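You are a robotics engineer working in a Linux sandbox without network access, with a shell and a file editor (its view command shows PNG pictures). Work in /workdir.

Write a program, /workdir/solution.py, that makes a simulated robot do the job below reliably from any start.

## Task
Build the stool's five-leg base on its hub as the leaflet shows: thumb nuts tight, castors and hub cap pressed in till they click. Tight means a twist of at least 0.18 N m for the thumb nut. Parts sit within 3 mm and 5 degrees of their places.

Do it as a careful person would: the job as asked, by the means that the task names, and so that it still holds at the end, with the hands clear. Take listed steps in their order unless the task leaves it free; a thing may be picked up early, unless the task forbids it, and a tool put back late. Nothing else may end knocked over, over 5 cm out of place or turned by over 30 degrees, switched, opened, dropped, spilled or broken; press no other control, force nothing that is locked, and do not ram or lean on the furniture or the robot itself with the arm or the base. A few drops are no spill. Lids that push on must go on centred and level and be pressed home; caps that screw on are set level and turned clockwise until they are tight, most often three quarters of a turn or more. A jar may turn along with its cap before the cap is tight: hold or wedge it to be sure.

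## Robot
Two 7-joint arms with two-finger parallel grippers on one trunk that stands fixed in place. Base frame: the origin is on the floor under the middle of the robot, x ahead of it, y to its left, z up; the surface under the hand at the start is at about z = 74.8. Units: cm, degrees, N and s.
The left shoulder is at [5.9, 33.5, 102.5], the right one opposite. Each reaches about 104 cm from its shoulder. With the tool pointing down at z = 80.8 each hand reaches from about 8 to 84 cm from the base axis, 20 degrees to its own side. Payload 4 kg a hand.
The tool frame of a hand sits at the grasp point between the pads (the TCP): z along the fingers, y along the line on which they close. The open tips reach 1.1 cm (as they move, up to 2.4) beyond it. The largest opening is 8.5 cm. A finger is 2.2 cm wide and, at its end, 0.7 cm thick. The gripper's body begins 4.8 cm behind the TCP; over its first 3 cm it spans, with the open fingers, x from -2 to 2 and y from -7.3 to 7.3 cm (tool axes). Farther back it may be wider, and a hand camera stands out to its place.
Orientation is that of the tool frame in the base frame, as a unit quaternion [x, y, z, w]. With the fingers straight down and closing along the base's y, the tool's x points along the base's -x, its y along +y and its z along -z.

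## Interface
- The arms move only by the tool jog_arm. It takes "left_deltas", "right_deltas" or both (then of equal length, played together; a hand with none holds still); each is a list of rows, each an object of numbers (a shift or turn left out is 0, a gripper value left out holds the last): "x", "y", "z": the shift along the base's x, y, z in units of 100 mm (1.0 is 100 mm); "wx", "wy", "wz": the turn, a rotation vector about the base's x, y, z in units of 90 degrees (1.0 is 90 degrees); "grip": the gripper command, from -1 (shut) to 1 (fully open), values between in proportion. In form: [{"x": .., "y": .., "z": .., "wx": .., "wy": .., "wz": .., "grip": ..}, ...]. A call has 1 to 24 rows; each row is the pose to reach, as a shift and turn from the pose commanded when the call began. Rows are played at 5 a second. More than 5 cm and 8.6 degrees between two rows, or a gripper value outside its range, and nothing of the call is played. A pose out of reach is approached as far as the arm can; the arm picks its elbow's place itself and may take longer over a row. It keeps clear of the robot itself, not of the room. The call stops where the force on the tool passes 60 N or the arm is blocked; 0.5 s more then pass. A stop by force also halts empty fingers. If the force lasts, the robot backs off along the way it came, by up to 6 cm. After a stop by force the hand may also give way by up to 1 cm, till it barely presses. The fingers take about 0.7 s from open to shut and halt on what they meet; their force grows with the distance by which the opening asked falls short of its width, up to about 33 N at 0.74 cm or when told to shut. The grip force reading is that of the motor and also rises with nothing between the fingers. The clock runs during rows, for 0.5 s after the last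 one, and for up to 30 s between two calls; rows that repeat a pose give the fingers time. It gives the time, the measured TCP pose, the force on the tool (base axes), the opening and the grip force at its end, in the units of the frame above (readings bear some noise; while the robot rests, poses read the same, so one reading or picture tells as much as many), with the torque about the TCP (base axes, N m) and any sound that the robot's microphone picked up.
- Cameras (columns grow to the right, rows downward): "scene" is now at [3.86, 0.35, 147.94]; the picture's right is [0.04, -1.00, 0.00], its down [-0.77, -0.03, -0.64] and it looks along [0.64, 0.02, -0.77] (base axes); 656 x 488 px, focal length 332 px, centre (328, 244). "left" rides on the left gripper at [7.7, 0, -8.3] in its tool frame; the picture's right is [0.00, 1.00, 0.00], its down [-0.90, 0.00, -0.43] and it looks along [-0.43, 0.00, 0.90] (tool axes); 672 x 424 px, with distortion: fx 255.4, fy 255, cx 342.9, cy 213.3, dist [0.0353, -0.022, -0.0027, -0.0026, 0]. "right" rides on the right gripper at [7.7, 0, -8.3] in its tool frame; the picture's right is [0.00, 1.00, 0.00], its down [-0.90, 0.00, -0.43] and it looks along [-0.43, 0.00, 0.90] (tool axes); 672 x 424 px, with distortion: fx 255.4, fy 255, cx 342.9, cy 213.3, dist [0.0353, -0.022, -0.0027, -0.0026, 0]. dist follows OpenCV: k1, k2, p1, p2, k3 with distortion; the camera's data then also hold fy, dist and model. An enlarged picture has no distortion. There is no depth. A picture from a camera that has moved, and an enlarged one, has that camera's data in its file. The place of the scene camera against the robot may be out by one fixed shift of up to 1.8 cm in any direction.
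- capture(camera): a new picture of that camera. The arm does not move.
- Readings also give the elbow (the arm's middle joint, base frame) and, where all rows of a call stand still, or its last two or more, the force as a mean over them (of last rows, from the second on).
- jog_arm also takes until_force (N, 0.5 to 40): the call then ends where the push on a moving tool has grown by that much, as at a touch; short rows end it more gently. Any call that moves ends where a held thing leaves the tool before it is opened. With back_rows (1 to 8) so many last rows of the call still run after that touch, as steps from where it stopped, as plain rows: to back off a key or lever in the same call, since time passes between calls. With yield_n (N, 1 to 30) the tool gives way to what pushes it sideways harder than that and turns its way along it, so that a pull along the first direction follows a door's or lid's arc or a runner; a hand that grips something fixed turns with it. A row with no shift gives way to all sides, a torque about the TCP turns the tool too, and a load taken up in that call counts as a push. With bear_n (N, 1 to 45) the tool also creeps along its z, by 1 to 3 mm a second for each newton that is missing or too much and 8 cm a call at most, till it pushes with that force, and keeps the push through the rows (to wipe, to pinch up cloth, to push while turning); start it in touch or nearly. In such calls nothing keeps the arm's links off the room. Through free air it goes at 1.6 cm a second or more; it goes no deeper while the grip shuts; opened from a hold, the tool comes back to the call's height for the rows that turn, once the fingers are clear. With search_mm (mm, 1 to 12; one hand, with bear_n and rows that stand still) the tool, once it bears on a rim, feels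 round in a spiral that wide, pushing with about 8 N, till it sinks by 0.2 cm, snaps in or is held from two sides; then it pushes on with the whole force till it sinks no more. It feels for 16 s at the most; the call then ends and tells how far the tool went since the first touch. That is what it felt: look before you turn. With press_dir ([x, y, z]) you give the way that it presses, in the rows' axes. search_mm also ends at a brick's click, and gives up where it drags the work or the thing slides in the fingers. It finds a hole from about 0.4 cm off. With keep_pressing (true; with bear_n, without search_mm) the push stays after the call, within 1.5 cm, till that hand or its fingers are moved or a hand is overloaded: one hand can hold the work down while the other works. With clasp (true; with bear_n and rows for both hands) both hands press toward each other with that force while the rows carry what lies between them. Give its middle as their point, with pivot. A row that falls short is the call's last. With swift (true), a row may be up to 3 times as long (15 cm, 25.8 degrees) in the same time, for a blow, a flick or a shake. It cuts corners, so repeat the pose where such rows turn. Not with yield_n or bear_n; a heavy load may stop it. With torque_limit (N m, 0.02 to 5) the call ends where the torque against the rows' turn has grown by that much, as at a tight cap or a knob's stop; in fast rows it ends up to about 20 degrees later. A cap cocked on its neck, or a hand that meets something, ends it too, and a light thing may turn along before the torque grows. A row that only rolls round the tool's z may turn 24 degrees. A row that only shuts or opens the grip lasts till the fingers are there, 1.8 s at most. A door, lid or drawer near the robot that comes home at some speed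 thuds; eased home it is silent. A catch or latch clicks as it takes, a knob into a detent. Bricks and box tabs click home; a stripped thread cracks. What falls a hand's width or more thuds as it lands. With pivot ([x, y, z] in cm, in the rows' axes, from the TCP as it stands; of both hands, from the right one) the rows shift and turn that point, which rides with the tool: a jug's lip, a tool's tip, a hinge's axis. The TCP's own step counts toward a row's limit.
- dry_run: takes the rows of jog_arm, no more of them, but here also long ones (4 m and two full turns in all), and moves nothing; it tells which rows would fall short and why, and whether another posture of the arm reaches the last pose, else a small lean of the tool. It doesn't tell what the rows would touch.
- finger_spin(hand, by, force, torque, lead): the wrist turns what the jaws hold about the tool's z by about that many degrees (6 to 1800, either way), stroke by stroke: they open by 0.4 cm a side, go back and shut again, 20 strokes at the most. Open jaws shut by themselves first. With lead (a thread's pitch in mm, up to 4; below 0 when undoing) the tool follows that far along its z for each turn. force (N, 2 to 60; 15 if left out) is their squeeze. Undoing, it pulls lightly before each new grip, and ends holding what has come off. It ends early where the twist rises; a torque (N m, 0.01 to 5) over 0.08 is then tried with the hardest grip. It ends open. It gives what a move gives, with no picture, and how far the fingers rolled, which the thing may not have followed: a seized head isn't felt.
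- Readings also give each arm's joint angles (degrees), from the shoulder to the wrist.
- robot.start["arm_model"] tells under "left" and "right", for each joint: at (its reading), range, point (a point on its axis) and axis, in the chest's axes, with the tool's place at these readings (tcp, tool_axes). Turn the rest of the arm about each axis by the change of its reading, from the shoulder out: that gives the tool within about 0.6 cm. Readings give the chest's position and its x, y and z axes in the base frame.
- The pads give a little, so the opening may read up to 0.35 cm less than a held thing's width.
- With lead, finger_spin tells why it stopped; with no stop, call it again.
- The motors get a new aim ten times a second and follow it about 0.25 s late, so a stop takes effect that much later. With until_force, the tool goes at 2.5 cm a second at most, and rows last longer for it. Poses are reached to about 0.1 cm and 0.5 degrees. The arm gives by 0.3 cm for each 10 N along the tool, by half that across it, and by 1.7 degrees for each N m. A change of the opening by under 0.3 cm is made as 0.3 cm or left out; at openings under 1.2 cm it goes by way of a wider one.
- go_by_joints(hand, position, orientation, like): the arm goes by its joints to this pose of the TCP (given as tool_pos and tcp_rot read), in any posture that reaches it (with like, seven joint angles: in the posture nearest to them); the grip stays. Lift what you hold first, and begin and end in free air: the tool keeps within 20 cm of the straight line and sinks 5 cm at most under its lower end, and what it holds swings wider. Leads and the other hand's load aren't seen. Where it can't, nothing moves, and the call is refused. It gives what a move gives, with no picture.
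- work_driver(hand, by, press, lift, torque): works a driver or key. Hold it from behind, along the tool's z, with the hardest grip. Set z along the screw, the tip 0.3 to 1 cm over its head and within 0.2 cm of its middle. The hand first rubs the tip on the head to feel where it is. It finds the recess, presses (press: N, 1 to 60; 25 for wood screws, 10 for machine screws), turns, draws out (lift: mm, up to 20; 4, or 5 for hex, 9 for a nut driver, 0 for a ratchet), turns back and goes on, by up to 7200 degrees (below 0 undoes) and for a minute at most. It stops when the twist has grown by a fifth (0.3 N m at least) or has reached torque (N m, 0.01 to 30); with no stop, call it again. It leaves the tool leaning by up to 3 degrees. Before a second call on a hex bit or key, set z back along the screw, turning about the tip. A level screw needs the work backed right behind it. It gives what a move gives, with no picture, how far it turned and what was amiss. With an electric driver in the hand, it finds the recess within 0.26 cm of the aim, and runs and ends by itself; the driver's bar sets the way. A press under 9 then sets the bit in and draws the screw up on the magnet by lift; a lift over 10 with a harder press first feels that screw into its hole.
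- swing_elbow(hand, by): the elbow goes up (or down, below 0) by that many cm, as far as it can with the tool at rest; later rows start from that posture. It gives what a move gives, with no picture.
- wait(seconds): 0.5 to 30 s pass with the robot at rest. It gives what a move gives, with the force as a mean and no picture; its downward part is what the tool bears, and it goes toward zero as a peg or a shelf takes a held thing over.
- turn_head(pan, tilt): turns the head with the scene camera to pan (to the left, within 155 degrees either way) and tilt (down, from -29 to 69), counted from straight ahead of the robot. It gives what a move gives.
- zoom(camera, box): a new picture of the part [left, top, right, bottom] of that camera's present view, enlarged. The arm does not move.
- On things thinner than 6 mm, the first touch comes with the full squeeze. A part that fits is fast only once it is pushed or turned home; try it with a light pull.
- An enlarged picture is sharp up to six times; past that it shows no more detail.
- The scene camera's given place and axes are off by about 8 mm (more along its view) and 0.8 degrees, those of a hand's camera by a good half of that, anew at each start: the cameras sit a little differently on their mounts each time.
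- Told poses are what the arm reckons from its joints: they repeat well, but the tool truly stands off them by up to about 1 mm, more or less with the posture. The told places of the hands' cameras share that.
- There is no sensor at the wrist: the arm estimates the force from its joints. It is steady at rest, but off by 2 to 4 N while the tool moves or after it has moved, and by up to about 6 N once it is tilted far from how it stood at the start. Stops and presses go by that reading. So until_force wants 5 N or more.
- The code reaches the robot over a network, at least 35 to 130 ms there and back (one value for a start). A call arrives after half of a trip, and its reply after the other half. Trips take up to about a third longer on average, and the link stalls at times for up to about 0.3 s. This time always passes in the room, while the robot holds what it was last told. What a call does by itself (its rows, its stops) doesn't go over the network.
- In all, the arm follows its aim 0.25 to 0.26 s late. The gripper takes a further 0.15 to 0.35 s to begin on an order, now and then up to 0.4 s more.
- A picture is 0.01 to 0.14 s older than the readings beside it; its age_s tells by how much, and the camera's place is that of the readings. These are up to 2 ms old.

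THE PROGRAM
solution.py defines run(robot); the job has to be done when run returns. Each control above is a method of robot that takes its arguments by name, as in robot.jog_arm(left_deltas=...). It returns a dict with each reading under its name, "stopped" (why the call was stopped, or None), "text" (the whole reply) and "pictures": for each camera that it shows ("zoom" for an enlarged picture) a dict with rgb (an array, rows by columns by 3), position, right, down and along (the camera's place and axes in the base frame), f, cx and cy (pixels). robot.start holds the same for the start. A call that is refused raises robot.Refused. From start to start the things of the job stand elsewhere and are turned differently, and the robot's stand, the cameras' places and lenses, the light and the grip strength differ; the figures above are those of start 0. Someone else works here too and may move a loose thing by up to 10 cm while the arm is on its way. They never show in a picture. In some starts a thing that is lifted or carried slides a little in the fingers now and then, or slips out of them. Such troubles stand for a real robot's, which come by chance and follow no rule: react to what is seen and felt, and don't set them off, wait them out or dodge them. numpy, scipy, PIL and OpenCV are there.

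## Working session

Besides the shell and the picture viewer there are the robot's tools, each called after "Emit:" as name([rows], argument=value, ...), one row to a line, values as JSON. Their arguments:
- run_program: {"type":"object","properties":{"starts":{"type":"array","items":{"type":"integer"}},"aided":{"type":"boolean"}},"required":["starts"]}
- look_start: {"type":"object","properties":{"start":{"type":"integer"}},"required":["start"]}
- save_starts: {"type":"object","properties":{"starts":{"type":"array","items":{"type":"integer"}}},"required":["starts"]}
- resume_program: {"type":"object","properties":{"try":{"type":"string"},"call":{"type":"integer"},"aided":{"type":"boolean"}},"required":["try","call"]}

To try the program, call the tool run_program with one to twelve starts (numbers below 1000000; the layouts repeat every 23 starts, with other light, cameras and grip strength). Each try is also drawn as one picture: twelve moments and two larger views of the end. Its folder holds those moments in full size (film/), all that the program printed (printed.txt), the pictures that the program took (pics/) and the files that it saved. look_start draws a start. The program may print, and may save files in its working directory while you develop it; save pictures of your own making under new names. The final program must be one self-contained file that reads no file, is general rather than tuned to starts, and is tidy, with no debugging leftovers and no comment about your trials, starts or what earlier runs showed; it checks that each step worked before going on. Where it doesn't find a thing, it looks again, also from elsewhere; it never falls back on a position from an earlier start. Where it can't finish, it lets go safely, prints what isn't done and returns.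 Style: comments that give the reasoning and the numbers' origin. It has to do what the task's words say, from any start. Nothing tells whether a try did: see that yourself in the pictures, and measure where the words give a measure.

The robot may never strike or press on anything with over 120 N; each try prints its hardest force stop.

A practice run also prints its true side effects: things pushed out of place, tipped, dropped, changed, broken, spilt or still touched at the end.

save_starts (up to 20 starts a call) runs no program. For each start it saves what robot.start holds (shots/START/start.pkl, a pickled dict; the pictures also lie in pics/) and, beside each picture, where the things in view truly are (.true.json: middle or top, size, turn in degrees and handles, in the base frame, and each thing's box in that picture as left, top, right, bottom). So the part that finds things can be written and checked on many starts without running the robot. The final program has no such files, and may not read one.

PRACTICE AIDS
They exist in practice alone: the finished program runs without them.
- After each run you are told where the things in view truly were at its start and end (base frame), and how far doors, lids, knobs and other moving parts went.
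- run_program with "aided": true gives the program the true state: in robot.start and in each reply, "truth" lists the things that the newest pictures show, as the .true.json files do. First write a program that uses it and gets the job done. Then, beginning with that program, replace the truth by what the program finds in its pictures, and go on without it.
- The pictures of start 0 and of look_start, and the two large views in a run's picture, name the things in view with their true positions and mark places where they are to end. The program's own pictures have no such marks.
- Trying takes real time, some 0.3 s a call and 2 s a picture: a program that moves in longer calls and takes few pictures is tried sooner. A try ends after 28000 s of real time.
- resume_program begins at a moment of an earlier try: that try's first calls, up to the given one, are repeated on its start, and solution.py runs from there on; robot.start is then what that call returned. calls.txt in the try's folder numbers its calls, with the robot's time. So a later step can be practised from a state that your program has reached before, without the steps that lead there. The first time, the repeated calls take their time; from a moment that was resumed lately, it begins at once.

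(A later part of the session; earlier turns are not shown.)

```bash
cd /workdir; cat dev/p00_head.py dev/p10_geometry.py dev/p20_shapes.py
```

```text
"""Builds the five-leg base of a stool on its hub: legs, clamp ring, thumb nuts, castors, hub cap."""

import collections
import copy
import functools
import itertools

import cv2
import numpy as np
from scipy import ndimage
from scipy.linalg import block_diag
from scipy.spatial.transform import Rotation


# ----------------------------------------------------------------------------------------------
# Poses and meshes. Lengths are in cm and angles in degrees; a pose is a 4 x 4 matrix.
# ----------------------------------------------------------------------------------------------

EX, EY, EZ = np.eye(3)


def unit(v):
    return v / (np.linalg.norm(v, axis=-1, keepdims=True) + 1e-12)


def angle_between(a, b):
    return np.degrees(np.arccos(np.clip(np.sum(unit(a) * unit(b), -1), -1, 1)))


def heading(v):
    return np.degrees(np.arctan2(v[..., 1], v[..., 0]))


def wrapped(angle, period=360):
    return (angle + period / 2) % period - period / 2


def pose(position=(0, 0, 0), rotation=np.eye(3)):
    """One pose, or a stack of them from stacks of positions and rotation matrices."""
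    position, rotation = np.asarray(position, float), np.asarray(rotation, float)
    T = np.zeros(np.broadcast_shapes(position.shape[:-1], rotation.shape[:-2]) + (4, 4))
    T[..., :3, :3], T[..., :3, 3], T[..., 3, 3] = rotation, position, 1
    return T


def shift(x=0.0, y=0.0, z=0.0):
    return pose((x, y, z))


def turn(axis, degrees):
    vector = np.asarray(axis, float) * np.asarray(degrees, float)[..., None]
    return pose(rotation=Rotation.from_rotvec(vector, degrees=True).as_matrix())


def nudge(step):
    """The pose of six numbers: a shift and a rotation vector."""
    step = np.asarray(step, float)
    return pose(step[..., :3], Rotation.from_rotvec(step[..., 3:], degrees=True).as_matrix())


def step_of(T):
    """The inverse of nudge."""
    return np.concatenate([T[..., :3, 3], Rotation.from_matrix(T[..., :3, :3]).as_rotvec(degrees=True)], -1)


def swing(a, b):
    """The shortest turn that takes direction a to direction b."""
    axis = np.cross(a, b)
    if np.linalg.norm(axis) < 1e-9:
        axis = np.cross(a, EX if abs(a[0]) < 0.9 else EY)
    return turn(unit(axis), angle_between(a, b))


def are_near(poses, T, length, degrees):
    """Whether a pose, or each of a stack, is within so many cm and degrees of T."""
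    trace = np.sum(poses[..., :3, :3] * T[:3, :3], (-1, -2))
    return (np.linalg.norm(poses[..., :3, 3] - T[:3, 3], axis=-1) < length) & (trace > 1 + 2 * np.cos(np.radians(degrees)))


def inverse(T):
    return np.linalg.inv(T)


def carried(T, points):
    """Points (n x 3) moved by a pose, or by each of a stack of poses."""
    points = np.asarray(points, float)
    if points.ndim == 1:
        return T[..., :3, :3] @ points + T[..., :3, 3]
    return points @ np.swapaxes(T[..., :3, :3], -1, -2) + T[..., None, :3, 3]


# The paints that things have. The gripper and the room around the table may have any colour.
# A piece of a mesh is a pair: flat quads (n x 4 x 3), and their paints.
BLACK, DARK, GREY, STEEL, RED, BRASS, BLUE, WOOD, TABLE, PAPER, GRIPPER, ROOM = range(12)


def lathe(profile, paint, sides=40, arc=(0, 360), at=np.eye(4)):
    """A profile of (radius, height) points, running upward on the outside, swept round z."""
    angles = np.radians(np.linspace(*arc, sides + 1))
    r, z = np.array(profile, float).T
    v = np.stack([np.outer(r, np.cos(angles)), np.outer(r, np.sin(angles)), np.outer(z, np.ones(sides + 1))], -1)
    quads = np.stack([v[:-1, :-1], v[:-1, 1:], v[1:, 1:], v[1:, :-1]], 2).reshape(-1, 4, 3)
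    paints = np.repeat(np.broadcast_to(paint, len(r) - 1), sides)
    if arc[1] - arc[0] < 360 and profile[0] == profile[-1]:
        quads, paints = np.concatenate([quads, [v[:4, 0], v[3::-1, -1]]]), np.append(paints, paints[:2])
    return carried(at, quads), paints


def rod(radius, low, high, paint, sides=20, at=np.eye(4)):
    return lathe([(0, low), (radius, low), (radius, high), (0, high)], paint, sides, at=at)


def prism(outline, low, high, paint, at=np.eye(4)):
    """An anticlockwise outline, each point of it visible from its middle, drawn out along z."""
    a = np.array(outline, float)
    b, middle = np.roll(a, -1, 0), np.broadcast_to(a.mean(0), a.shape)
    a0, b0, m0, a1, b1, m1 = (np.column_stack([p, np.full(len(a), z)]) for z in (low, high) for p in (a, b, middle))
    quads = np.concatenate([np.stack(q, 1) for q in ((a0, b0, b1, a1), (m1, m1, a1, b1), (m0, m0, b0, a0))])
    return carried(at, quads), np.full(len(quads), paint)


def block(x, y, z, paint, at=np.eye(4)):
    """A box, given by its ranges along the three axes."""
    (x0, x1), (y0, y1) = sorted(x), sorted(y)
    return prism([(x0, y0), (x1, y0), (x1, y1), (x0, y1)], *sorted(z), paint, at)


class Shape:
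    """A painted mesh, with points along those of its edges that can show in a picture."""

    def __init__(self, pieces, spacing=0.3):
        self.quads = np.concatenate([quads for quads, _ in pieces])
        self.paints = np.concatenate([paints for _, paints in pieces])
        q = self.quads
        self.normals = unit(np.cross(q[:, 2] - q[:, 0], q[:, 3] - q[:, 1]))
        corners, index = np.unique(q.reshape(-1, 3).round(4) + 0.0, axis=0, return_inverse=True)
        self.corners = corners
        self.middle = (corners.min(0) + corners.max(0)) / 2
        self.radius = np.linalg.norm(corners - self.middle, axis=1).max()
        owner = {(a, b): (face, k) for face, quad in enumerate(index.reshape(-1, 4).tolist())
                 for k, (a, b) in enumerate(zip(quad, quad[1:] + quad[:1])) if a != b}
        edges = np.array([(face, k, owner[b, a][0]) for (a, b), (face, k) in owner.items()
                          if (b, a) in owner and face < owner[b, a][0]])
        one, k, other = edges.T
        bend = angle_between(self.normals[one], self.normals[other])
        keep = (bend > 1) | (self.paints[one] != self.paints[other])
        one, k, other, bend = one[keep], k[keep], other[keep], bend[keep]
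        start, end = q[one, k], q[one, (k + 1) % 4]
        count = np.maximum(1, np.linalg.norm(end - start, axis=1) // spacing).astype(int)
        which = np.repeat(np.arange(len(one)), count)
        share = np.concatenate([(np.arange(n) + 0.5) / n for n in count])[:, None]
        self.edge_points = start[which] + share * (end - start)[which]
        self.edge_spans = ((end - start) / count[:, None])[which]
        self.edge_faces = np.column_stack([one, other])[which]
        # Inside the outline an edge shows where the paint changes, and at a sharp bend in bare metal.
        paints = self.paints[self.edge_faces]
        self.edge_shows = (paints[:, 0] != paints[:, 1]) | ((paints[:, 0] == STEEL) & (bend[which] > 60))

    def cast(self, eye, rays):
        """For rays from the eye (in the shape's frame): how many ray lengths to the first face, and that face."""
        q = self.quads - eye
        plane = np.sum(q[:, 0] * self.normals, 1)
        front = np.flatnonzero(plane < 0)
        depth, face = np.full(len(rays), np.inf), np.full(len(rays), -1)
        walls = unit(np.cross(q[front], np.roll(q[front], -1, 1))).transpose(1, 2, 0).astype(np.float32)
        ways = unit(rays).astype(np.float32)
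        inside = ways @ walls[0] <= 1e-6
        for wall in walls[1:]:
            inside &= ways @ wall <= 1e-6
        ray, hit = np.divmod(np.flatnonzero(inside), max(1, len(front)))
        hit = front[hit]
        far = plane[hit] / np.minimum(np.sum(rays[ray] * self.normals[hit], 1), -1e-9)
        order = np.argsort(-far)
        depth[ray[order]], face[ray[order]] = far[order], hit[order]
        return depth, face

    def outline(self, eye, count):
        """About so many of the edge points that the eye sees.

        Gives the points, a way outward at each, the length of edge that each stands for, and the paints
        on the inner and outer side. The outer paint is -1 where the shape ends.
        """
        sight = self.edge_points - eye
        facing = -np.einsum("nij,nj->ni", self.normals[self.edge_faces], unit(sight))
        rim = (facing[:, 0] > 0) != (facing[:, 1] > 0)
        shown = np.flatnonzero(rim | (self.edge_shows & (facing.min(1) > 0.12)))
        index = shown[np.linspace(0, len(shown) - 1, min(count, len(shown))).astype(int)]
        sight = sight[index]
        # The first face lies to the left of the edge's way, so this points away from the face that is seen.
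        near = (facing[index, 0] <= 0).astype(int)
        across = np.cross(unit(sight), self.edge_spans[index]) * (1 - 2 * near)[:, None]
        outward, length = unit(across), np.linalg.norm(across, axis=1) * len(shown) / len(index)
        depth, face = self.cast(eye, sight + 0.03 * outward)
        seen = depth > 1 - 0.15 / np.linalg.norm(sight, axis=1)
        inner, outer = self.paints[self.edge_faces[index, near]], np.where(face < 0, -1, self.paints[face])
        return self.edge_points[index][seen], outward[seen], length[seen], inner[seen], outer[seen]


# ----------------------------------------------------------------------------------------------
# The things of the job. Their sizes were measured in enlarged pictures of the hand cameras.
# ----------------------------------------------------------------------------------------------

FIFTHS = turn(EZ, 72.0 * np.arange(5))
HUB_HEIGHT = 3.6  # of the hub's disc over the table
STUD_CIRCLE, STUD_TOP, TUBE_TOP = 5.2, 3.7, 3.95
LEG_LENGTH, LEG_HEIGHT = 12.8, 2.4  # from hole to hole, and upright
RING_PLATE = 0.4
STEM_OFFSET, STEM_COLLAR, STEM_LENGTH = 1.7, 2.85, 1.92
CAP_PLUG = 0.87
RAIL_TOP = 3.26
RAIL_HOLES = pose([(7.5 * k, 0, RAIL_TOP) for k in range(-2, 3)])


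def stand_pieces():
    """The hub on its jig. The origin is on top of the disc, and x points to a stud."""
    floor = 1.2 - HUB_HEIGHT
    corner = [(15.78 + 3 * np.cos(a), 3 * np.sin(a), 0) for a in np.radians([-36, -18, 0, 18, 36])]
    hub = [(0, -0.4), (7.05, -0.4), (7.05, 0), (2.36, 0), (2.36, TUBE_TOP), (1.93, TUBE_TOP), (1.93, 0), (0, 0)]
    pieces = [lathe(hub, STEEL), prism(carried(FIFTHS, corner).reshape(-1, 3)[:, :2], -HUB_HEIGHT, floor, WOOD)]
    for at in FIFTHS:
        pieces += [rod(0.29, 0, STUD_TOP, STEEL, 10, at @ shift(STUD_CIRCLE)),
                   block((14.9, 16.33), (-1.67, 1.67), (floor, 0), WOOD, at)]
        for side in (1, -1):
            pieces += [block((4.6, 6.58), (1.69 * side, 1.9 * side), (0, 0.97), STEEL, at),
                       block((14.9, 16.33), (1.4 * side, 1.73 * side), (0, 0.9), WOOD, at)]
    return pieces


def kit_pieces():
    """The kit's board, with a rail that has holes for castors, two bars for the ring, and pins for nuts."""
    pieces = [block((-17.8, 18.2), (-20, 3.3), (0, 0.8), WOOD), block((-16.3, 16.7), (-1.5, 1.5), (0.8, RAIL_TOP), WOOD)]
    pieces += [rod(0.6, 1, RAIL_TOP + 0.01, BLACK, 14, shift(*hole[:2, 3])) for hole in RAIL_HOLES]
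    pieces += [block((x - 0.5, x + 0.5), (-19, -7), (0.8, 1.6), WOOD) for x in (-13.8, -5.8)]
    pins = [(1.6, -9), (7.7, -9), (13.9, -9), (1.6, -16), (7.7, -16)]
    return pieces + [rod(0.25, 0.8, 1.4, WOOD, 6, shift(x, y)) for x, y in pins]


def leaflet_pieces():
    """A card that leans back. Its face is cut into strips, so that the height map follows its slope."""
    side = [(z, 0) for z in np.linspace(0, 30.4, 17)] + [(30.4, 0.3), (0, 0.3)]
    at = shift(z=0.15) @ turn(EY, 30) @ pose(rotation=np.array([EZ, EX, EY]).T)
    return [prism(side, -21.2, 21.2, PAPER, at)]


def leg_pieces():
    """The origin is at the bottom of the small hole, x points to the tip, and the ribs are up."""
    end = [(1.6 * np.cos(a), 1.6 * np.sin(a)) for a in np.radians(np.linspace(90, 270, 13))]
    pockets = [[(1.62, 1.2), (1.62, -1.29), (2.96, -1.24)], [(1.88, 1.28), (3.27, -1.22), (4.58, 1.17)],
               [(3.57, -1.21), (6.18, -1.09), (4.92, 1.16)], [(5.25, 1.14), (6.55, -1.15), (7.8, 1.02)],
               [(6.95, -1.06), (9.38, -0.95), (8.2, 1.1)], [(8.63, 0.99), (9.85, -1.05), (11.0, 0.88)],
               [(10.32, -0.9), (11.38, -0.86), (11.38, 0.87)]]
    top = LEG_HEIGHT - 0.1, LEG_HEIGHT + 0.01
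    return [prism(end + [(1.6, -1.6), (11.8, -1.14), (11.8, 1.14), (1.6, 1.6)], 0, LEG_HEIGHT, DARK),
            rod(1.35, 0, LEG_HEIGHT, DARK, 24, shift(LEG_LENGTH)),
            rod(0.345, -0.01, top[1], BLACK, 12), rod(0.575, *top, BLACK, 12, shift(LEG_LENGTH)),
            *(prism(pocket, *top, BLACK) for pocket in pockets)]


def ring_pieces():
    """The origin is under the middle, and x points to a hole. Open sheets leave the holes free."""
    t = RING_PLATE
    pieces = [lathe([(5.65, 0), (6.8, 0), (6.8, t), (5.65, t)], STEEL, 60),
              lathe([(4.75, t), (2.86, t), (2.86, 1.2), (2.45, 1.2), (2.45, 0), (4.75, 0)], STEEL, 40)]
    for at in FIFTHS:
        pieces += [lathe([(0.95, t), (0.36, t), (0.36, 0), (0.95, 0)], STEEL, 16, at=at @ shift(STUD_CIRCLE)),
                   lathe([(5.7, t), (4.7, t)], STEEL, 6, (6, 66), at), lathe([(4.7, 0), (5.7, 0)], STEEL, 6, (6, 66), at)]
    return pieces


def nut_pieces():
    """The origin is under the brass sleeve. The ten shallow lobes of the knob are replaced by their mean radius."""
    return [lathe([(0, 0), (0.68, 0), (0.68, 1.19), (1.325, 1.19), (1.325, 2.4), (0, 2.4)], [BRASS, BRASS, RED, RED, RED], 44)]


def castor_pieces():
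    """The origin is in the middle of the twin wheel, y along its axle; the stem points down, at x < 0."""
    axle = turn(EX, -90)
    half = [(1.77, 0.46), (2.0, 0.46), (2.0, 1.9), (1.92, 2.08), (1.74, 2.16), (1.475, 2.16), (0, 2.2)]
    paints = [GREY] * 5 + [DARK]
    tip = -STEM_COLLAR - STEM_LENGTH
    stem = [(0, tip), (0.445, tip), (0.545, tip + 0.12), (0.545, -STEM_COLLAR), (0.83, -STEM_COLLAR),
            (0.83, -2.56), (0.83, 0.04), (0, 0.04)]
    hood = [(2.05, -2.07), (2.3, -2.07), (2.3, 2.07), (2.05, 2.07), (2.05, -2.07)]
    return [lathe([(r, -y) for r, y in half[::-1]] + half, paints[::-1] + [DARK] + paints, 28, at=axle),
            lathe(hood, DARK, 14, (5.7, 174.3), axle),
            lathe(stem, [STEEL] * 5 + [DARK] * 2, 16, at=shift(-STEM_OFFSET))]


def cap_pieces():
    """The origin is under the plug."""
    return [lathe([(0, 0), (1.85, 0), (1.85, CAP_PLUG), (2.35, CAP_PLUG), (2.35, 1.65), (2.15, 1.8), (0, 1.8)], BLUE, 32)]


def finger_joint(opening):
    """A finger swings on a link of 5.715 cm: where that link ends (y, z in the tool frame), and its angle."""
    angle = np.arcsin(opening / 11.43 - 0.094)
    return np.array([1.27 + 5.715 * np.sin(angle), 5.715 * np.cos(angle) - 7.72]), angle


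def fingertip(opening):
    """How far the fingers reach beyond the TCP: 1.07 when open, 2.4 when shut."""
    return finger_joint(opening)[0][1] + 4.45


def finger_pieces(opening):
    """Both fingers with their links, drawn in the plane in which they swing."""
    joint, angle = finger_joint(opening)
    pad, tip = opening / 2, fingertip(opening)
    outer = joint + (1.79, -0.65)
    knuckle = np.array([3.06, -8.37]) + 3.17 * np.array([np.sin(angle + 0.99), np.cos(angle + 0.99)])

    def link(a, b, half):
        along = unit(b - a) * half
        across = np.array([-along[1], along[0]])
        return [a - along - across, b + along - across, b + along + across, a - along + across]

    plates = [([(pad, tip - 3.75), (pad + 0.75, tip - 3.75), (pad + 0.75, tip), (pad, tip)], 1.1),
              ([joint + (-0.6, -0.5), outer + (0.5, -0.5), outer + (0.5, 0.5), (pad + 1.5, tip - 2.3),
                (pad + 0.75, tip - 1.7), (pad + 0.2, tip - 3.75)], 1.35),
              (link(np.array([1.27, -7.72]), joint, 0.55), 1.95),
              (link(knuckle, outer, 0.55), 1.35), (link(np.array([3.06, -8.37]), knuckle, 0.6), 1.35)]
    plane = pose(rotation=np.array([EY, EZ, EX]).T)
    return [prism(outline, -half, half, GRIPPER, turn(EZ, side) @ plane) for outline, half in plates for side in (0, 180)]


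def body_pieces():
    """The gripper's body, the hand camera on its bracket, and the wrist."""
    return [block((-2, 2), (-3.8, 3.8), (-9, -6.2), GRIPPER), rod(3.9, -14.5, -8, GRIPPER, 12),
            block((3, 9.6), (-2.4, 2.4), (-12.5, -8.6), GRIPPER), rod(4.6, -33, -14.5, GRIPPER, 12),
            block((3, 8.5), (-4.8, 4.8), (-19, -14), GRIPPER)]


@functools.lru_cache(None)
def gripper_shape(opening):
    return Shape(finger_pieces(opening) + body_pieces())
```

```bash
cd /workdir; cat dev/p40_scene.py
```

```text
# ----------------------------------------------------------------------------------------------
# The scene: what is known to be on the table, and finding what isn't yet
# ----------------------------------------------------------------------------------------------

SIDE = 29  # a template is this many cells wide
ROLLS = np.arange(0.0, 360, 10)
SURE = 0.55  # a wrong pose finds up to about half of its edges in a picture


def frame_along(way):
    """A pose whose z points this way."""
    return swing(EZ, way)


def square(cells, size):
    """A square grid of points in the plane z = 0, with x growing along each row."""
    steps = (np.arange(cells) - (cells - 1) / 2) * size
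    x, y = np.meshgrid(steps, steps)
    return np.stack([x, y, 0 * x], -1)


class Kind:
    """A sort of thing: its shape, how many there are, and which of its axes is up when it lies flat."""

    def __init__(self, name, pieces, count, rests, round_=False, spacing=0.3):
        self.name, self.shape, self.count, self.round = name, Shape(pieces, spacing), count, round_
        self.rests = np.array(rests, float)
        self.paints = np.unique(self.shape.paints)
        self.cell = 2 * self.shape.radius / (SIDE - 1)

    def templates(self):
        """Frames that look at the shape from all round, and where each of them sees each paint."""
        if self.round:
            frames = turn(EY, np.arange(0.0, 181, 10))
        else:
            # A spiral spreads 160 ways evenly, about 16 degrees apart.
            k = np.arange(160) + 0.5
            frames = turn(EZ, 137.508 * k) @ turn(EY, np.degrees(np.arccos(1 - k / 80)))
        grid, far, seen = square(SIDE, self.cell).reshape(-1, 3), 40 * self.shape.radius, []
        for frame in frames[:, :3, :3]:
            face = self.shape.cast(self.shape.middle - far * frame[:, 2], (grid + far * EZ) @ frame.T)[1]
            seen.append((face >= 0) & (self.shape.paints[face] == self.paints[:, None]))
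        return frames, np.array(seen, np.float32).reshape(len(frames), -1)

    def tilt(self, T):
        """How far a pose is from lying flat."""
        return angle_between(T[..., 2, :3], self.nearest_rest(T))

    def nearest_rest(self, T):
        up = T[..., 2, :3]
        # A round thing's rests are given for one side of it, and hold all round.
        around = turn(EZ, heading(up) * self.round)[..., :3, :3]
        rests = self.rests @ np.swapaxes(around, -1, -2)
        best = np.argmax(np.sum(rests * up[..., None, :], -1), -1)
        return np.take_along_axis(rests, best[..., None, None], -2)[..., 0, :]

    def levelled(self, T):
        rest = self.nearest_rest(T)
        centre = pose(carried(T, self.shape.middle))
        return centre @ swing(T[:3, :3] @ rest, EZ) @ inverse(centre) @ T


STAND = Kind("hub", stand_pieces(), 1, [EZ], spacing=0.5)
KIT = Kind("kit", kit_pieces(), 1, [EZ], spacing=0.7)
LEAFLET = Kind("leaflet", leaflet_pieces(), 1, [EZ], spacing=1)
LEG = Kind("leg", leg_pieces(), 5, [EZ, -EZ, EY, -EY])
RING = Kind("clamp ring", ring_pieces(), 1, [EZ, -EZ], round_=True)
NUT = Kind("thumb nut", nut_pieces(), 5, [EZ, -EZ, EX, (0.906, 0, 0.423)], round_=True)  # the last: on its knob and its sleeve
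# A castor lies on a wheel's face, leans by its weight in a hole (2.5 degrees), rests on its hood and its stem,
# on its neck, or on its treads with its neck or its hood as a prop.
ON_ITS_HOOD = np.array([-0.735, 0, 0.678])
CASTOR = Kind("castor", castor_pieces(), 5, [EY, -EY, (-0.044, 0, 0.999), ON_ITS_HOOD, EX, (0.79, 0, -0.613), (-0.83, 0, -0.558)])
CAP = Kind("hub cap", cap_pieces(), 1, [EZ, -EZ, EX], round_=True)
FIXTURES, PARTS = (STAND, KIT, LEAFLET), (LEG, RING, NUT, CASTOR, CAP)


class Thing:
    def __init__(self, kind, T):
        self.kind, self.pose = kind, T
        self.fixed = kind in FIXTURES  # also true of a part once it is in its seat
        self.score = self.colour = self.edges = 0.0  # how well it explains the picture that it was found in
        self.trust = 0.0  # in its pose: the share of its edges that a hand's camera found, or half that of the head's
        self.seen_in = None  # the last picture that showed it there

    @property
    def likely(self):
        return self.score > 0 and self.colour > 0.2 and self.colour / 3 + self.edges > 0.6

    @property
    def centre(self):
        return carried(self.pose, self.kind.shape.middle)


class Heights:
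    """A map of the top of everything. What lies under an overhang counts as filled."""

    CELL, CORNER, CELLS = 0.2, np.array([-10.0, -95.0]), (950, 650)

    def __init__(self, scene, things):
        self.scene, self.things, self.table_height = scene, things, scene.table_height
        self.top = np.full(self.CELLS, scene.table_height, np.float32)
        # The wall is right behind the table.
        self.top[:, int(self.cell(scene.table.max(0))[0]):] = 200
        quads = np.concatenate([carried(t.pose, t.kind.shape.quads[t.kind.shape.normals @ t.pose[2, :3] > 0.01])
                                for t in things] + [np.zeros((0, 4, 3))])
        heights, corners = quads[..., 2].max(1), np.round(16 * self.cell(quads)).astype(np.int32)
        for k in np.argsort(heights):
            cv2.fillConvexPoly(self.top, corners[k], float(heights[k]), shift=4)
        for kit in (thing for thing in things if thing.kind is KIT):
            for hole in (kit.pose @ RAIL_HOLES)[:, :3, 3]:
                cv2.circle(self.top, np.round(self.cell(hole)).astype(int).tolist(), 3, hole[2] - STEM_LENGTH, -1)
        self.grown = {0: self.top}

    def loose(self):
        """The same map without the fixed things."""
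        return Heights(self.scene, [thing for thing in self.things if not thing.fixed])

    def cell(self, points):
        return (points[..., :2] - self.CORNER) / self.CELL

    def rise(self, points, margin=0):
        """How far the points lie under the map, with everything grown sideways by the margin (or shrunk)."""
        if margin not in self.grown:
            size = 2 * round(abs(margin) / self.CELL) + 1
            disc = cv2.getStructuringElement(cv2.MORPH_ELLIPSE, (size, size))
            self.grown[margin] = (cv2.dilate if margin > 0 else cv2.erode)(self.top, disc)
        x, y = np.moveaxis((self.cell(points) + 0.5).astype(int), -1, 0)
        return self.grown[margin][y.clip(0, self.CELLS[0] - 1), x.clip(0, self.CELLS[1] - 1)] - points[..., 2]


class Scene:
    def __init__(self):
        # The task's figure for the height, and the area in reach, serve till the table has been seen.
        self.table_height = 74.5
        self.table = np.array([(30.0, -55), (85, -55), (85, 55), (30, 55)])
        self.things = []
        self.ground = Heights(self, [])  # what loose things can lie on

    def all(self, kind):
        return [thing for thing in self.things if thing.kind is kind]

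    def loose(self, kind=None):
        return [thing for thing in self.things if not thing.fixed and kind in (None, thing.kind)]

    def within_table(self, points):
        """How far points lie inside the table's edge."""
        along = unit(np.roll(self.table, -1, 0) - self.table)
        inward = np.column_stack([-along[:, 1], along[:, 0]])
        return np.min(points[..., :2] @ inward.T - np.sum(self.table * inward, 1), -1)

    def sight(self, picture, points, without=None):
        """What should show toward these points: its distance, as a share of theirs, and its paint."""
        eye = picture.eye
        rays = points - eye
        depth = (self.table_height - eye[2]) / np.minimum(rays[:, 2], -1e-6)
        paint = np.where(self.within_table(eye + depth[:, None] * rays) > 0.3, TABLE, ROOM)
        ways = unit(rays)
        bodies = [(thing.kind.shape, thing.pose) for thing in self.things if thing is not without]
        for shape, T in bodies + ([picture.gripper] if picture.gripper else []):
            to_middle = carried(T, shape.middle) - eye
            tangent = to_middle @ to_middle - shape.radius ** 2
            near = np.flatnonzero(ways @ to_middle > (np.sqrt(tangent) if tangent > 0 else -np.inf))
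            if len(near):
                far, face = shape.cast(carried(inverse(T), eye), rays[near] @ T[:3, :3])
                first = far < depth[near]
                depth[near[first]], paint[near[first]] = far[first], shape.paints[face[first]]
        return depth, paint

    def gains(self, picture, grid, without=None):
        """Toward a grid of points: how much better each paint explains the colour than the known things do."""
        colours, focal = picture.colours(grid)
        depth, paint = (a.reshape(focal.shape) for a in self.sight(picture, grid.reshape(-1, 3), without))
        like = likeness(colours)
        # A paint that should show in the next cell will do too, as nothing is known quite exactly.
        expected = ndimage.maximum_filter(paint[..., None] == np.arange(ROOM + 1), (3, 3, 1))
        gain = like - np.where(expected, like, -9).max(-1, keepdims=True)
        gain[(focal == 0) | expected[..., PAPER:].any(-1)] = 0
        return gain, depth

    def find_table(self, picture):
        """The table's edge is the smallest rectangle round the largest patch of its colour."""
        grid = square(400, 0.5) + (60, 0, self.table_height)
        colours, focal = picture.colours(grid)
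        green = ndimage.binary_opening((likeness(colours)[..., TABLE] > -0.3) & (focal > 0), iterations=2)
        patches, count = ndimage.label(green)
        sizes = np.bincount(patches.ravel(), minlength=count + 2)[1:]
        large = np.isin(patches, 1 + np.flatnonzero(sizes > 0.1 * sizes.max()))
        if large.any():
            self.table = cv2.boxPoints(cv2.minAreaRect(grid[large][:, :2].astype(np.float32))).astype(float)

    def guesses(self, picture, kind, seed):
        """Poses of this kind of thing near the seed that its templates suggest, the best first, with their gains."""
        frames, templates = kind.templates
        for stride, span in ((2, 6), (1, 2)):
            # The grid is square to the line of sight, but laid level, which takes the perspective out of flat things.
            view = pose(seed) @ frame_along(unit(seed - picture.eye))
            size = 2 * int(0.71 * SIDE + 1.42 * stride * span) + 1
            grid = carried(view, square(size, kind.cell))
            grid -= (grid[..., 2:] - seed[2]) * view[:3, 2] / view[2, 2]
            gain = np.ascontiguousarray(self.gains(picture, grid)[0][..., kind.paints])
            side, scores = SIDE + 2 * stride * span, []
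            for roll in turn(EZ, ROLLS)[:, :2, :2]:
                warp = np.column_stack([roll, (size - 1) / 2 - roll.sum(1) * (side - 1) / 2])
                rolled = cv2.warpAffine(gain, warp, (side, side), flags=cv2.INTER_LINEAR | cv2.WARP_INVERSE_MAP)
                windows = np.lib.stride_tricks.sliding_window_view(np.atleast_3d(rolled), (SIDE, SIDE), (0, 1))
                scores.append(windows[::stride, ::stride].reshape(-1, templates.shape[1]) @ templates.T)
            scores = np.array(scores) * kind.cell ** 2
            rolls = (view @ turn(EZ, ROLLS))[:, None]
            poses = rolls @ inverse(frames)
            scores, place = scores.max(1), scores.argmax(1)
            middles = (rolls[..., :3, :3] @ square(2 * span + 1, stride * kind.cell).reshape(-1, 3, 1)[place])[..., 0]
            middles += seed - middles[..., 2:] * view[:3, 2] / view[2, 2]
            poses[..., :3, 3] = middles - poses[..., :3, :3] @ kind.shape.middle
            if kind in FIXTURES:
                # Fixtures stand upright and face the worker's side of the table.
                scores[(kind.tilt(poses) > 13) | (np.abs(heading(poses[..., :3, 0])) > 40)] = -np.inf
            order = np.argsort(-scores, None)
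            seed = middles.reshape(-1, 3)[order[0]]
        return poses.reshape(-1, 4, 4)[order], scores.ravel()[order]

    def rested(self, picture, kind, T, shrink=0.6):
        """The pose moved along the line of sight till its lowest points rest on the table or on something fixed."""
        way = carried(T, kind.shape.middle) - picture.eye
        points = carried(T, kind.shape.edge_points)
        points = points[points[:, 2] < points[:, 2].min() + 0.3]
        moves = (self.table_height - points[:, 2].min() + np.arange(0, 10, 0.05))[:, None] * way / way[2]
        if kind in FIXTURES:
            return pose(moves[0]) @ T
        # The map is shrunk, so that a thing that lies against a side isn't lifted onto it.
        clear = self.ground.rise(points[::2] + moves[:, None], -min(shrink, 0.2) if kind is RING else -shrink).max(1) < 0.03
        return pose(moves[np.argmax(clear)]) @ T

    def appraise(self, picture, kind, T):
        """A thing at this pose, with a score for how well it explains the picture."""
        thing, eye = Thing(kind, T), picture.eye
        thing.seen_in = picture
        grid = carried(pose(thing.centre) @ frame_along(unit(thing.centre - eye)), square(43, kind.cell / 1.4))
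        gain, known = self.gains(picture, grid)
        depth, face = kind.shape.cast(carried(inverse(T), eye), (grid.reshape(-1, 3) - eye) @ T[:3, :3])
        gain = gain.reshape(len(face), -1)[np.arange(len(face)), kind.shape.paints[face]]
        gain = gain[depth < known.ravel() + 1 / np.linalg.norm(thing.centre - eye)]
        shown, length = edge_evidence(self, picture, thing, T)
        thing.colour, thing.edges = gain.sum() / max(1, np.sum(face >= 0)), shown / length
        thing.trust = thing.edges if picture.gripper else thing.edges / 2
        # Sizes count as at the table's distance, or else a pose would gain just by being farther away.
        scale = (eye[2] - self.table_height) / (eye[2] - thing.centre[2])
        # A quarter of any edges meet some edge of the picture by chance.
        thing.score = gain.sum() * (scale * kind.cell / 1.4) ** 2 + 2 * scale * (shown - 0.25 * length)
        return thing

    def settle(self, picture, kind, T, flat):
        """The thing that comes of fitting a pose to the picture, lying flat or any way up."""
        wide = max(0.45, 2.2 * kind.cell)
        thing = Thing(kind, T)
        view, turns = frame_along(unit(thing.centre - picture.eye)), (0, 0, 10) if flat else 12
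        spread = leeway((wide, wide, 0), turns) if kind in FIXTURES else leeway((wide, wide, 0.7), turns, view)
        T = fit(self, [picture], thing, T, spread, (wide, wide, 0.7 * wide, 0.45 * wide), count=200)
        if kind is RING:
            T = T @ turn(EZ, ring_turn(picture, T))
        T = fit(self, [picture], thing, T, spread, (0.3 * wide, 0.2, 0.12), count=250)
        # One picture tells the distance only by the size; the surface under the thing tells it better.
        on_surface = min((self.rested(picture, kind, T, shrink) for shrink in (0.6, 0)), key=lambda R: abs(R[2, 3] - T[2, 3]))
        supported = abs(on_surface[2, 3] - T[2, 3]) < 0.02 * np.linalg.norm(thing.centre - picture.eye)
        thing = self.appraise(picture, kind, on_surface if supported else T)
        # Most things lie flat on something fixed, so any other pose has to be clearly better.
        thing.score *= (1 if flat else 0.93) * (1 if supported else 0.93)
        return thing

    def identify(self, picture, seed, kinds):
        """The thing of one of these kinds that best explains what shows at the seed, or None."""
        guesses = {kind: self.guesses(picture, kind, seed) for kind in kinds}
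        top = max(scores[0] for _, scores in guesses.values())
        best = None
        for flat, (kind, (poses, scores)) in itertools.product((True, False), guesses.items()):
            if not flat and (kind in FIXTURES or (best and best.edges > 0.75)):
                continue
            left = poses[(scores > max((0.5 if flat else 0.75) * top, 1)) & (kind.tilt(poses) < (16 if flat else 180))]
            for _ in range(6 if kind is LEG and flat else 4):
                if len(left):
                    guess = self.rested(picture, kind, kind.levelled(left[0]) if flat else left[0])
                    best = best_of([best, self.settle(picture, kind, guess, flat)])
                    left = left[turned_apart(kind, left, left[0]) > (12 if kind in FIXTURES else 30)]
        return best

    def search(self, picture, kinds, centre, radius):
        """Adds the things of these kinds that show within the radius and that aren't known yet."""
        size, widest = (0.4, 4) if kinds is PARTS else (1.0, 20)
        grid = square(2 * int(radius / size), size) + (*centre[:2], self.table_height + 2)
        tried = self.within_table(grid) < -3
        gain, misses = None, 0
        while misses < 10:
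            missing = self.missing(kinds)
            if not missing:
                return
            if gain is None:
                gain = self.gains(picture, grid)[0].clip(0)
            strength = [ndimage.gaussian_filter(gain[..., kind.paints].max(-1), min(kind.shape.radius, widest) / 4 / size)
                        for kind in missing]
            strongest = np.max(strength, 0) * ~tried
            at = np.unravel_index(np.argmax(strongest), tried.shape)
            if strongest[at] < 0.9:
                return
            thing = self.identify(picture, grid[at], [k for k, s in zip(missing, strength) if s[at] > 0.5 * strongest[at]])
            tried |= np.linalg.norm(grid - grid[at], axis=-1) < 4 * size
            if thing is None:
                misses += 1
                continue
            if thing.edges < 0.4 and kinds is PARTS:
                # The seed may have been on the thing's rim: try again from its middle, at the seed's height.
                seed = thing.centre + (thing.centre - picture.eye) * (grid[at][2] - thing.centre[2]) / (thing.centre - picture.eye)[2]
                thing = best_of([thing, self.identify(picture, seed, [thing.kind])])
            self.things.append(thing)
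            gain = None

    def in_view(self, picture, thing):
        """The share of a thing that the picture would show."""
        points = carried(thing.pose, thing.kind.shape.corners)
        return np.mean((picture.colours(points)[1] > 0) & (self.sight(picture, points, thing)[0] > 0.97))

    def reconsider(self, picture, thing):
        """Fits a loose thing anew, or forgets it if the picture shows that it isn't there."""
        self.things.remove(thing)
        kind = thing.kind
        same = best_of([kind.tilt(thing.pose) < 8 and self.settle(picture, kind, kind.levelled(thing.pose), True)])
        if same is None or same.edges < 0.8:
            same = best_of([same, self.settle(picture, kind, thing.pose, False)])
        agrees = same and np.linalg.norm(same.centre - thing.centre) < 0.8 and turned_apart(kind, same.pose, thing.pose) < 12
        # Some sides of a part tell little about its pose, and such a view doesn't overrule a better one at once.
        if agrees and thing.trust >= SURE:
            same.score *= 1.3
        best = same if same and same.edges > 0.7 else best_of([same, self.identify(picture, thing.centre, [kind])])
        if best and (best.trust >= min(SURE, thing.trust) or np.linalg.norm(best.centre - thing.centre) > 2.5):
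            thing = best
        elif agrees:
            thing.seen_in = picture
        elif best or self.appraise(picture, kind, thing.pose).colour > 0.8:
            thing.trust *= 0.7
        else:
            return
        self.things.append(thing)

    def refresh(self, picture, centre, radius):
        """Brings what is known of the loose things within the radius up to date."""
        self.ground = Heights(self, [thing for thing in self.things if thing.fixed])
        for thing in sorted(self.loose(), key=lambda thing: np.linalg.norm(thing.centre - picture.eye)):
            if np.linalg.norm((thing.centre - centre)[:2]) < radius and self.in_view(picture, thing) > 0.55:
                self.reconsider(picture, thing)
        # A thing that somebody has moved is up to 10 cm away.
        self.search(picture, PARTS, centre, radius + 10)

    def missing(self, kinds):
        return [kind for kind in kinds if len(self.all(kind)) < kind.count]


def best_of(things):
    return max((thing for thing in things if thing and thing.likely), key=lambda thing: thing.score, default=None)


def turned_apart(kind, poses, T):
    """By how many degrees poses of a kind differ from T in a way that matters."""
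    if kind.round:
        return angle_between(poses[..., :3, 2], T[:3, 2])
    return np.linalg.norm(step_of(inverse(T) @ poses)[..., 3:], axis=-1)


def ring_turn(picture, T):
    """By how much the ring has to be turned for its holes to lie where the plate shows five spots."""
    radii = np.array([(STUD_CIRCLE + step, 0, RING_PLATE) for step in (-0.7, 0, 0.7)])
    colours, focal = picture.colours(carried(T @ turn(EZ, np.arange(360.0)), radii))
    spots = np.min([np.abs(colours[:, 1] - colours[:, k]).sum(1) for k in (0, 2)], 0) * (focal > 0).all(1)
    return np.argmax(ndimage.uniform_filter1d(np.sqrt(spots).reshape(5, 72).sum(0), 7, mode="wrap"))
```

```bash
cd /workdir; cat dev/p50_robot.py
```

```text
# ----------------------------------------------------------------------------------------------
# The arms
# ----------------------------------------------------------------------------------------------

SHOULDER = np.array([5.9, 33.5, 102.5])  # the left one, from the task's text
UPPER_ARM, FOREARM, HAND = 42.1, 31.4, 31.0  # from the arm's model; the hand runs from the wrist to the TCP
HAND_CAMERA, HAND_CAMERA_WAY = np.array([7.7, 0, -8.3]), np.array([-0.43, 0, 0.9])  # in the tool frame, from the task's text
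GIVE = 0.03  # cm per N along the tool, from the task's text
# Beside the table and out of the head's view of it; the joint angles follow from the arm's model, with the elbow up.
PARKING, PARKED_JOINTS = np.array([30, 73, 99, 0, 0, 0, -10.0]), [-59, 24, 0, 87, 0, 69, 69]
HOVER = 8.0  # this far back along the fingers, the hand camera has the grasp point in the middle of its picture

Posture = collections.namedtuple("Posture", "stretch bend twist roll azimuth room reach slant")


class Setback(Exception):
    """A step went otherwise than planned."""


def tool_pose(coordinates):
    """The tool's pose from seven numbers: position, lean from upright as a rotation vector, and the camera's heading."""
    coordinates = np.asarray(coordinates, float)
    return nudge(coordinates[..., :6]) @ turn(EZ, coordinates[..., 6]) @ turn(EX, 180)


def tool_coordinates(T):
    lean = swing(-EZ, T[:3, 2])
    return np.array([*T[:3, 3], *step_of(lean)[3:], heading((inverse(lean) @ T)[:3, 0])])


def lean_of(T):
    return angle_between(T[..., :3, 2], -EZ)


def in_steps(corners, length, degrees=7.5):
    """Tool poses along straight lines through these coordinates, the first left out, at most so far apart."""
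    steps = []
    for a, b in zip(corners, corners[1:]):
        turning = np.linalg.norm((b - a)[3:6]) + abs((b - a)[6])
        count = int(max(np.linalg.norm((b - a)[:3]) / length, turning / degrees)) + 1
        steps.extend(np.linspace(a, b, count + 1)[1:])
    return tool_pose(steps)


@functools.lru_cache(None)
def gripper_points(closed, opened):
    """Points on the fingers, as they stand at both openings, and points on the rest of the hand."""
    def thinned(pieces, spacing):
        shape = Shape(pieces, spacing)
        points = np.vstack([pieces[0][0].reshape(-1, 3), pieces[1][0].reshape(-1, 3), shape.corners, shape.edge_points])
        return points[np.unique(np.round(points / spacing), axis=0, return_index=True)[1]]

    return np.vstack([thinned(finger_pieces(opening), 0.7) for opening in {closed, opened}]), thinned(body_pieces(), 2.0)


def headroom(heights, T, closed, opened, margin):
    """How far the gripper stays above the map at tool poses T, with the margin to the sides."""
    fingers, body = gripper_points(round(closed, 1), round(opened, 1))
    return -np.maximum(heights.rise(carried(T, fingers), margin).max(-1), heights.rise(carried(T, body), 1.0).max(-1) + 0.6)


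class Link:
    """Passes calls to the robot and keeps its newest readings."""

    def __init__(self, robot):
        self.robot, self.readings, self.sounds = robot, robot.start, []

    def call(self, control, **arguments):
        try:
            reply = getattr(self.robot, control)(**arguments)
        except self.robot.Refused as refusal:
            raise Setback(f"{control} was refused: {refusal}") from refusal
        if "left_tool_pos" in reply:
            self.readings = reply
        self.sounds.append(str(reply.get("heard", "")))
        return reply

    def has_clicked(self):
        return any("snap" in sound or "click" in sound for sound in self.sounds)

    def picture(self, camera, boxes, **known):
        """A whole picture, and enlarged parts of it. boxes(picture) gives their corners in pixels."""
        picture = Picture(camera, self.call("capture", camera=camera.name)["pictures"][camera.name], **known)
        size = np.array(picture.tiles[0][1].shape[1::-1], float)
        for low, high in boxes(picture):
            # A zoom keeps the picture's proportions, and shows no more detail beyond six times.
            half = size / 2 * np.clip(np.max((high - low) / size), 1 / 6, 0.9)
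            middle = np.clip((low + high) / 2, half, size - half)
            reply = self.call("zoom", camera=camera.name, box=[*map(float, middle - half), *map(float, middle + half)])
            picture.add(reply["pictures"]["zoom"])
        return picture


class Arm:
    def __init__(self, link, name):
        self.link, self.name, self.camera = link, name, Camera(name)
        self.side = 1 if name == "left" else -1
        self.shoulder = SHOULDER * (1, self.side, 1)
        self.gripping = False
        self.offset = np.zeros(3)  # makes the told places of the two arms agree
        self.parking = tool_pose(PARKING * (1, self.side, 1, 1, 1, 1, self.side))

    def reading(self, what):
        return self.link.readings[f"{self.name}_{what}"]

    @property
    def tool(self):
        return pose(self.reading("tool_pos") + self.offset, Rotation.from_quat(self.reading("tcp_rot")).as_matrix())

    @property
    def opening(self):
        return self.reading("grip_width")

    @property
    def holds_something(self):
        return self.gripping and self.opening > 1.8

    def posture(self, T):
        """How the arm would stand for these tool poses, with its elbow up and, as it likes it, a little outward."""
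        x, z = T[..., :3, 0], T[..., :3, 2]
        line = T[..., :3, 3] - HAND * z - self.shoulder
        stretch, along = np.linalg.norm(line, axis=-1, keepdims=True), unit(line)
        up = unit(EZ - along * along[..., 2:])
        foot = (UPPER_ARM ** 2 - FOREARM ** 2 + stretch ** 2) / (2 * stretch)
        aside = unit(up + 0.15 * self.side * np.cross(up, along))
        elbow = foot * along + np.sqrt(np.maximum(UPPER_ARM ** 2 - foot ** 2, 1)) * aside
        forearm = line - elbow
        hinge = unit(np.cross(forearm, z))
        roll = np.degrees(np.arctan2(np.sum(x * hinge, -1), np.sum(x * np.cross(z, hinge), -1)))
        twist = angle_between(hinge, np.cross(elbow, forearm))
        # The wrist's room is its distance from the line between the shoulders.
        wrist = line + self.shoulder
        room = np.hypot(wrist[..., 0] - SHOULDER[0], np.maximum(np.abs(wrist[..., 1]) - SHOULDER[1], 0))
        # The upper arm's slant is counted from upright, toward the wrist.
        level = line * (1, 1, 0)
        slant = 90 - angle_between(elbow, level)
        return Posture(stretch[..., 0], angle_between(forearm, z), twist, roll, heading(line), room, level, slant)

    def strain(self, T):
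        """A cost that grows toward the ends of the joints' ranges, and is infinite beyond them."""
        p = self.posture(T)
        # Each entry: a value, where it begins to be awkward, and where it ends. The hard ends keep a little
        # inside the arm's model: elbow 2 to 145 degrees, wrist bend 117, last joint 175. With the upper arm
        # upright the first and third joints are in line, and wind up against each other.
        ranges = [(p.stretch, 66, 72.3), (-p.stretch, -33, -25.3), (p.bend, 95, 112), (p.twist, 60, 140),
                  (np.abs(p.roll), 110, 150), (-p.room, -17, -9), (-p.slant, -18, -4)]
        shares = np.array([np.maximum(0, (value - easy) / (end - easy)) for value, easy, end in ranges])
        return np.where(shares.max(0) > 1, np.inf, (shares ** 2).sum(0) + np.maximum(0, 25 - p.bend) / 25)

    def route(self, start, target, heights, load=np.zeros((0, 3)), roll=None):
        """The corners of a way that lifts the gripper and its load just enough to clear everything."""
        a, b = tool_coordinates(start), tool_coordinates(target)
        # The last joint can't pass its stop, so the hand may have to turn the long way round.
        now, then = self.posture(start), self.posture(target)
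        expected = then.roll - (now.roll if roll is None else roll) + wrapped(then.azimuth - now.azimuth)
        b[6] = a[6] + expected + wrapped(b[6] - a[6] - expected)
        count = int(max(np.linalg.norm((b - a)[:3]) / 2.5, np.linalg.norm((b - a)[3:]) / 7)) + 1
        line = np.linspace(a, b, count + 1)
        if count > 1:
            # The wrist goes round the shoulder, not over it; 42 cm out the upper arm slants by about 20 degrees.
            reach = self.posture(tool_pose(line)).reach
            radius = np.linalg.norm(reach, axis=1)
            line[:, :3] += unit(reach) * np.maximum(0, np.linspace(*np.minimum(radius[[0, -1]], 42), count + 1) - radius)[:, None]
            points = carried(tool_pose(line), np.vstack([*gripper_points(4.0, 8.5), load]))
            rise = heights.rise(points, 1.6)
            # The wall is no thing to go over. Any loose thing that isn't on the map is under 6 cm high.
            rise = np.maximum(np.where(rise < 50, rise, 0) + 1.5, heights.table_height + 6 - points[..., 2])
            need = ndimage.maximum_filter1d(line[:, 2] + rise.max(1), 3)
            line[:, 2] = np.maximum(line[:, 2], np.minimum(np.maximum.accumulate(need), np.maximum.accumulate(need[::-1])[::-1]))
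        corners = np.vstack([a, line, b])
        return corners[np.append(True, np.abs(np.diff(corners, axis=0)).max(1) > 0)]

    @property
    def roll(self):
        return -self.side * self.reading("joint angles")[6]

    def rows(self, start, poses):
        shifts = (poses[:, :3, 3] - start[:3, 3]) / 10
        turns = step_of(poses @ inverse(start))[:, 3:] / 90
        return [dict(zip(("x", "y", "z", "wx", "wy", "wz"), map(float, row))) for row in np.hstack([shifts, turns])]

    def jog(self, rows, **options):
        reply = self.link.call("jog_arm", **{f"{self.name}_deltas": rows}, **options)
        if "left the tool" in (reply["stopped"] or ""):
            self.gripping = False
            raise Setback("a part slipped out of the fingers")
        return reply

    def play(self, poses, **options):
        """Moves through the poses, and tells whether that went to the end."""
        start = self.tool
        # 23 rows turn by less than half a turn, so that their rotation vectors don't jump.
        for part in np.array_split(poses, (len(poses) + 22) // 23):
            if self.jog(self.rows(start, part), **options)["stopped"]:
                return False
            start = part[-1]
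        return True

    def is_at(self, target, length, degrees):
        return bool(are_near(self.tool, target, length, degrees))

    def move(self, target, step=1.5, **options):
        """Goes straight to a pose nearby, and tells whether it got there."""
        a, b = tool_coordinates(self.tool), tool_coordinates(target)
        b[6] = a[6] + wrapped(b[6] - a[6])
        return self.play(in_steps([a, b], step, 5), **options) and self.is_at(target, 0.5, 3)

    def move_exactly(self, target):
        """A second move takes out what the first one has left over."""
        return self.move(target) and (self.is_at(target, 0.025, 0.2) or self.move(target))

    def travel(self, target, heights, load=np.zeros((0, 3))):
        corners = self.route(self.tool, target, heights, load, self.roll)
        if len(corners) > 1 and not (self.play(in_steps(corners, 3.0)) and self.is_at(target, 0.7, 3)):
            raise Setback(f"the {self.name} arm fell short of a pose")

    def can_follow(self, targets, heights):
        """Asks the robot whether it would reach these poses one after the other."""
        corners = [tool_coordinates(self.tool)]
        for k, target in enumerate(targets):
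            route = self.route(targets[k - 1] if k else self.tool, target, heights, roll=None if k else self.roll)
            route[:, 6] += 360 * np.round((corners[-1][6] - route[0, 6]) / 360)
            corners.extend(route[np.unique(np.linspace(0, len(route) - 1, 7).round().astype(int))[1:]])
        rows = self.rows(self.tool, tool_pose(corners[1:]))
        return not any("short" in key for key in self.link.call("dry_run", **{f"{self.name}_deltas": rows}))

    def push(self, force, **options):
        """Presses down, and then takes the push off again."""
        self.jog([{}] * (1 if options else 7), bear_n=force, press_dir=[0, 0, -1], **options)
        self.jog([{"z": GIVE * float(np.clip(self.reading("force")[2], 0, force)) / 10}])

    def grip(self, opening):
        """Sets the fingers' opening; 0 is the hardest grip."""
        self.gripping = opening == 0
        self.jog([{"grip": float(min(opening / 4.25 - 1, 1))}])

    def look(self, scene, point, radius):
        """A picture from where the hand is, with what lies within the radius of the point enlarged."""
        def boxes(picture):
            middle = picture.pixels(picture.slopes(point))
            half = picture.tiles[0][0]["f"] * radius / np.linalg.norm(point - picture.eye)
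            return [(middle - half, middle + half)]

        gripper = gripper_shape(round(self.opening, 1)), self.tool
        picture = self.link.picture(self.camera, boxes, offset=self.offset, gripper=gripper)
        picture.set_balance(scene)
        return picture

    def viewpoints(self, point, distance, heights):
        """Tool poses in reach and in free air from which the camera looks at the point, with their strains."""
        leans = np.vstack([np.zeros(3)] + [carried(turn(EZ, np.arange(0.0, 360, 45)), lean * EX) for lean in (20, 35)])
        poses = tool_pose([[*point, *lean, yaw] for lean in leans for yaw in range(0, 360, 30)])
        poses = poses @ pose(-HAND_CAMERA - distance * HAND_CAMERA_WAY)
        strain = self.strain(poses) + lean_of(poses) / 40
        good = np.isfinite(strain) & (headroom(heights, poses, 8.5, 8.5, 1.6) > 3)
        return poses[good], strain[good]

    @property
    def is_wound_up(self):
        """Whether the shoulder has flipped over or the elbow has drifted far aside, which the planner doesn't count on."""
        first, second, third = self.reading("joint angles")[:3]
        return abs(first) > 125 or second < 0 or abs(third) > 90

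    def park(self, heights):
        if self.is_at(self.parking, 1, 5) and not self.is_wound_up:
            return
        try:
            self.travel(self.parking, heights)
        except Setback:
            self.move(shift(z=max(0, heights.table_height + 30 - self.tool[2, 3])) @ self.tool)
        if self.is_wound_up or not self.is_at(self.parking, 1, 5):
            self.link.call("go_by_joints", hand=self.name, position=(self.parking[:3, 3] - self.offset).tolist(),
                           orientation=Rotation.from_matrix(self.parking[:3, :3]).as_quat().tolist(), like=PARKED_JOINTS)
        elif abs(self.reading("joint angles")[4]) > 8:
            # The elbow drifts outward as the arm works, and the planner counts on it being up.
            self.link.call("swing_elbow", hand=self.name, by=15)
```

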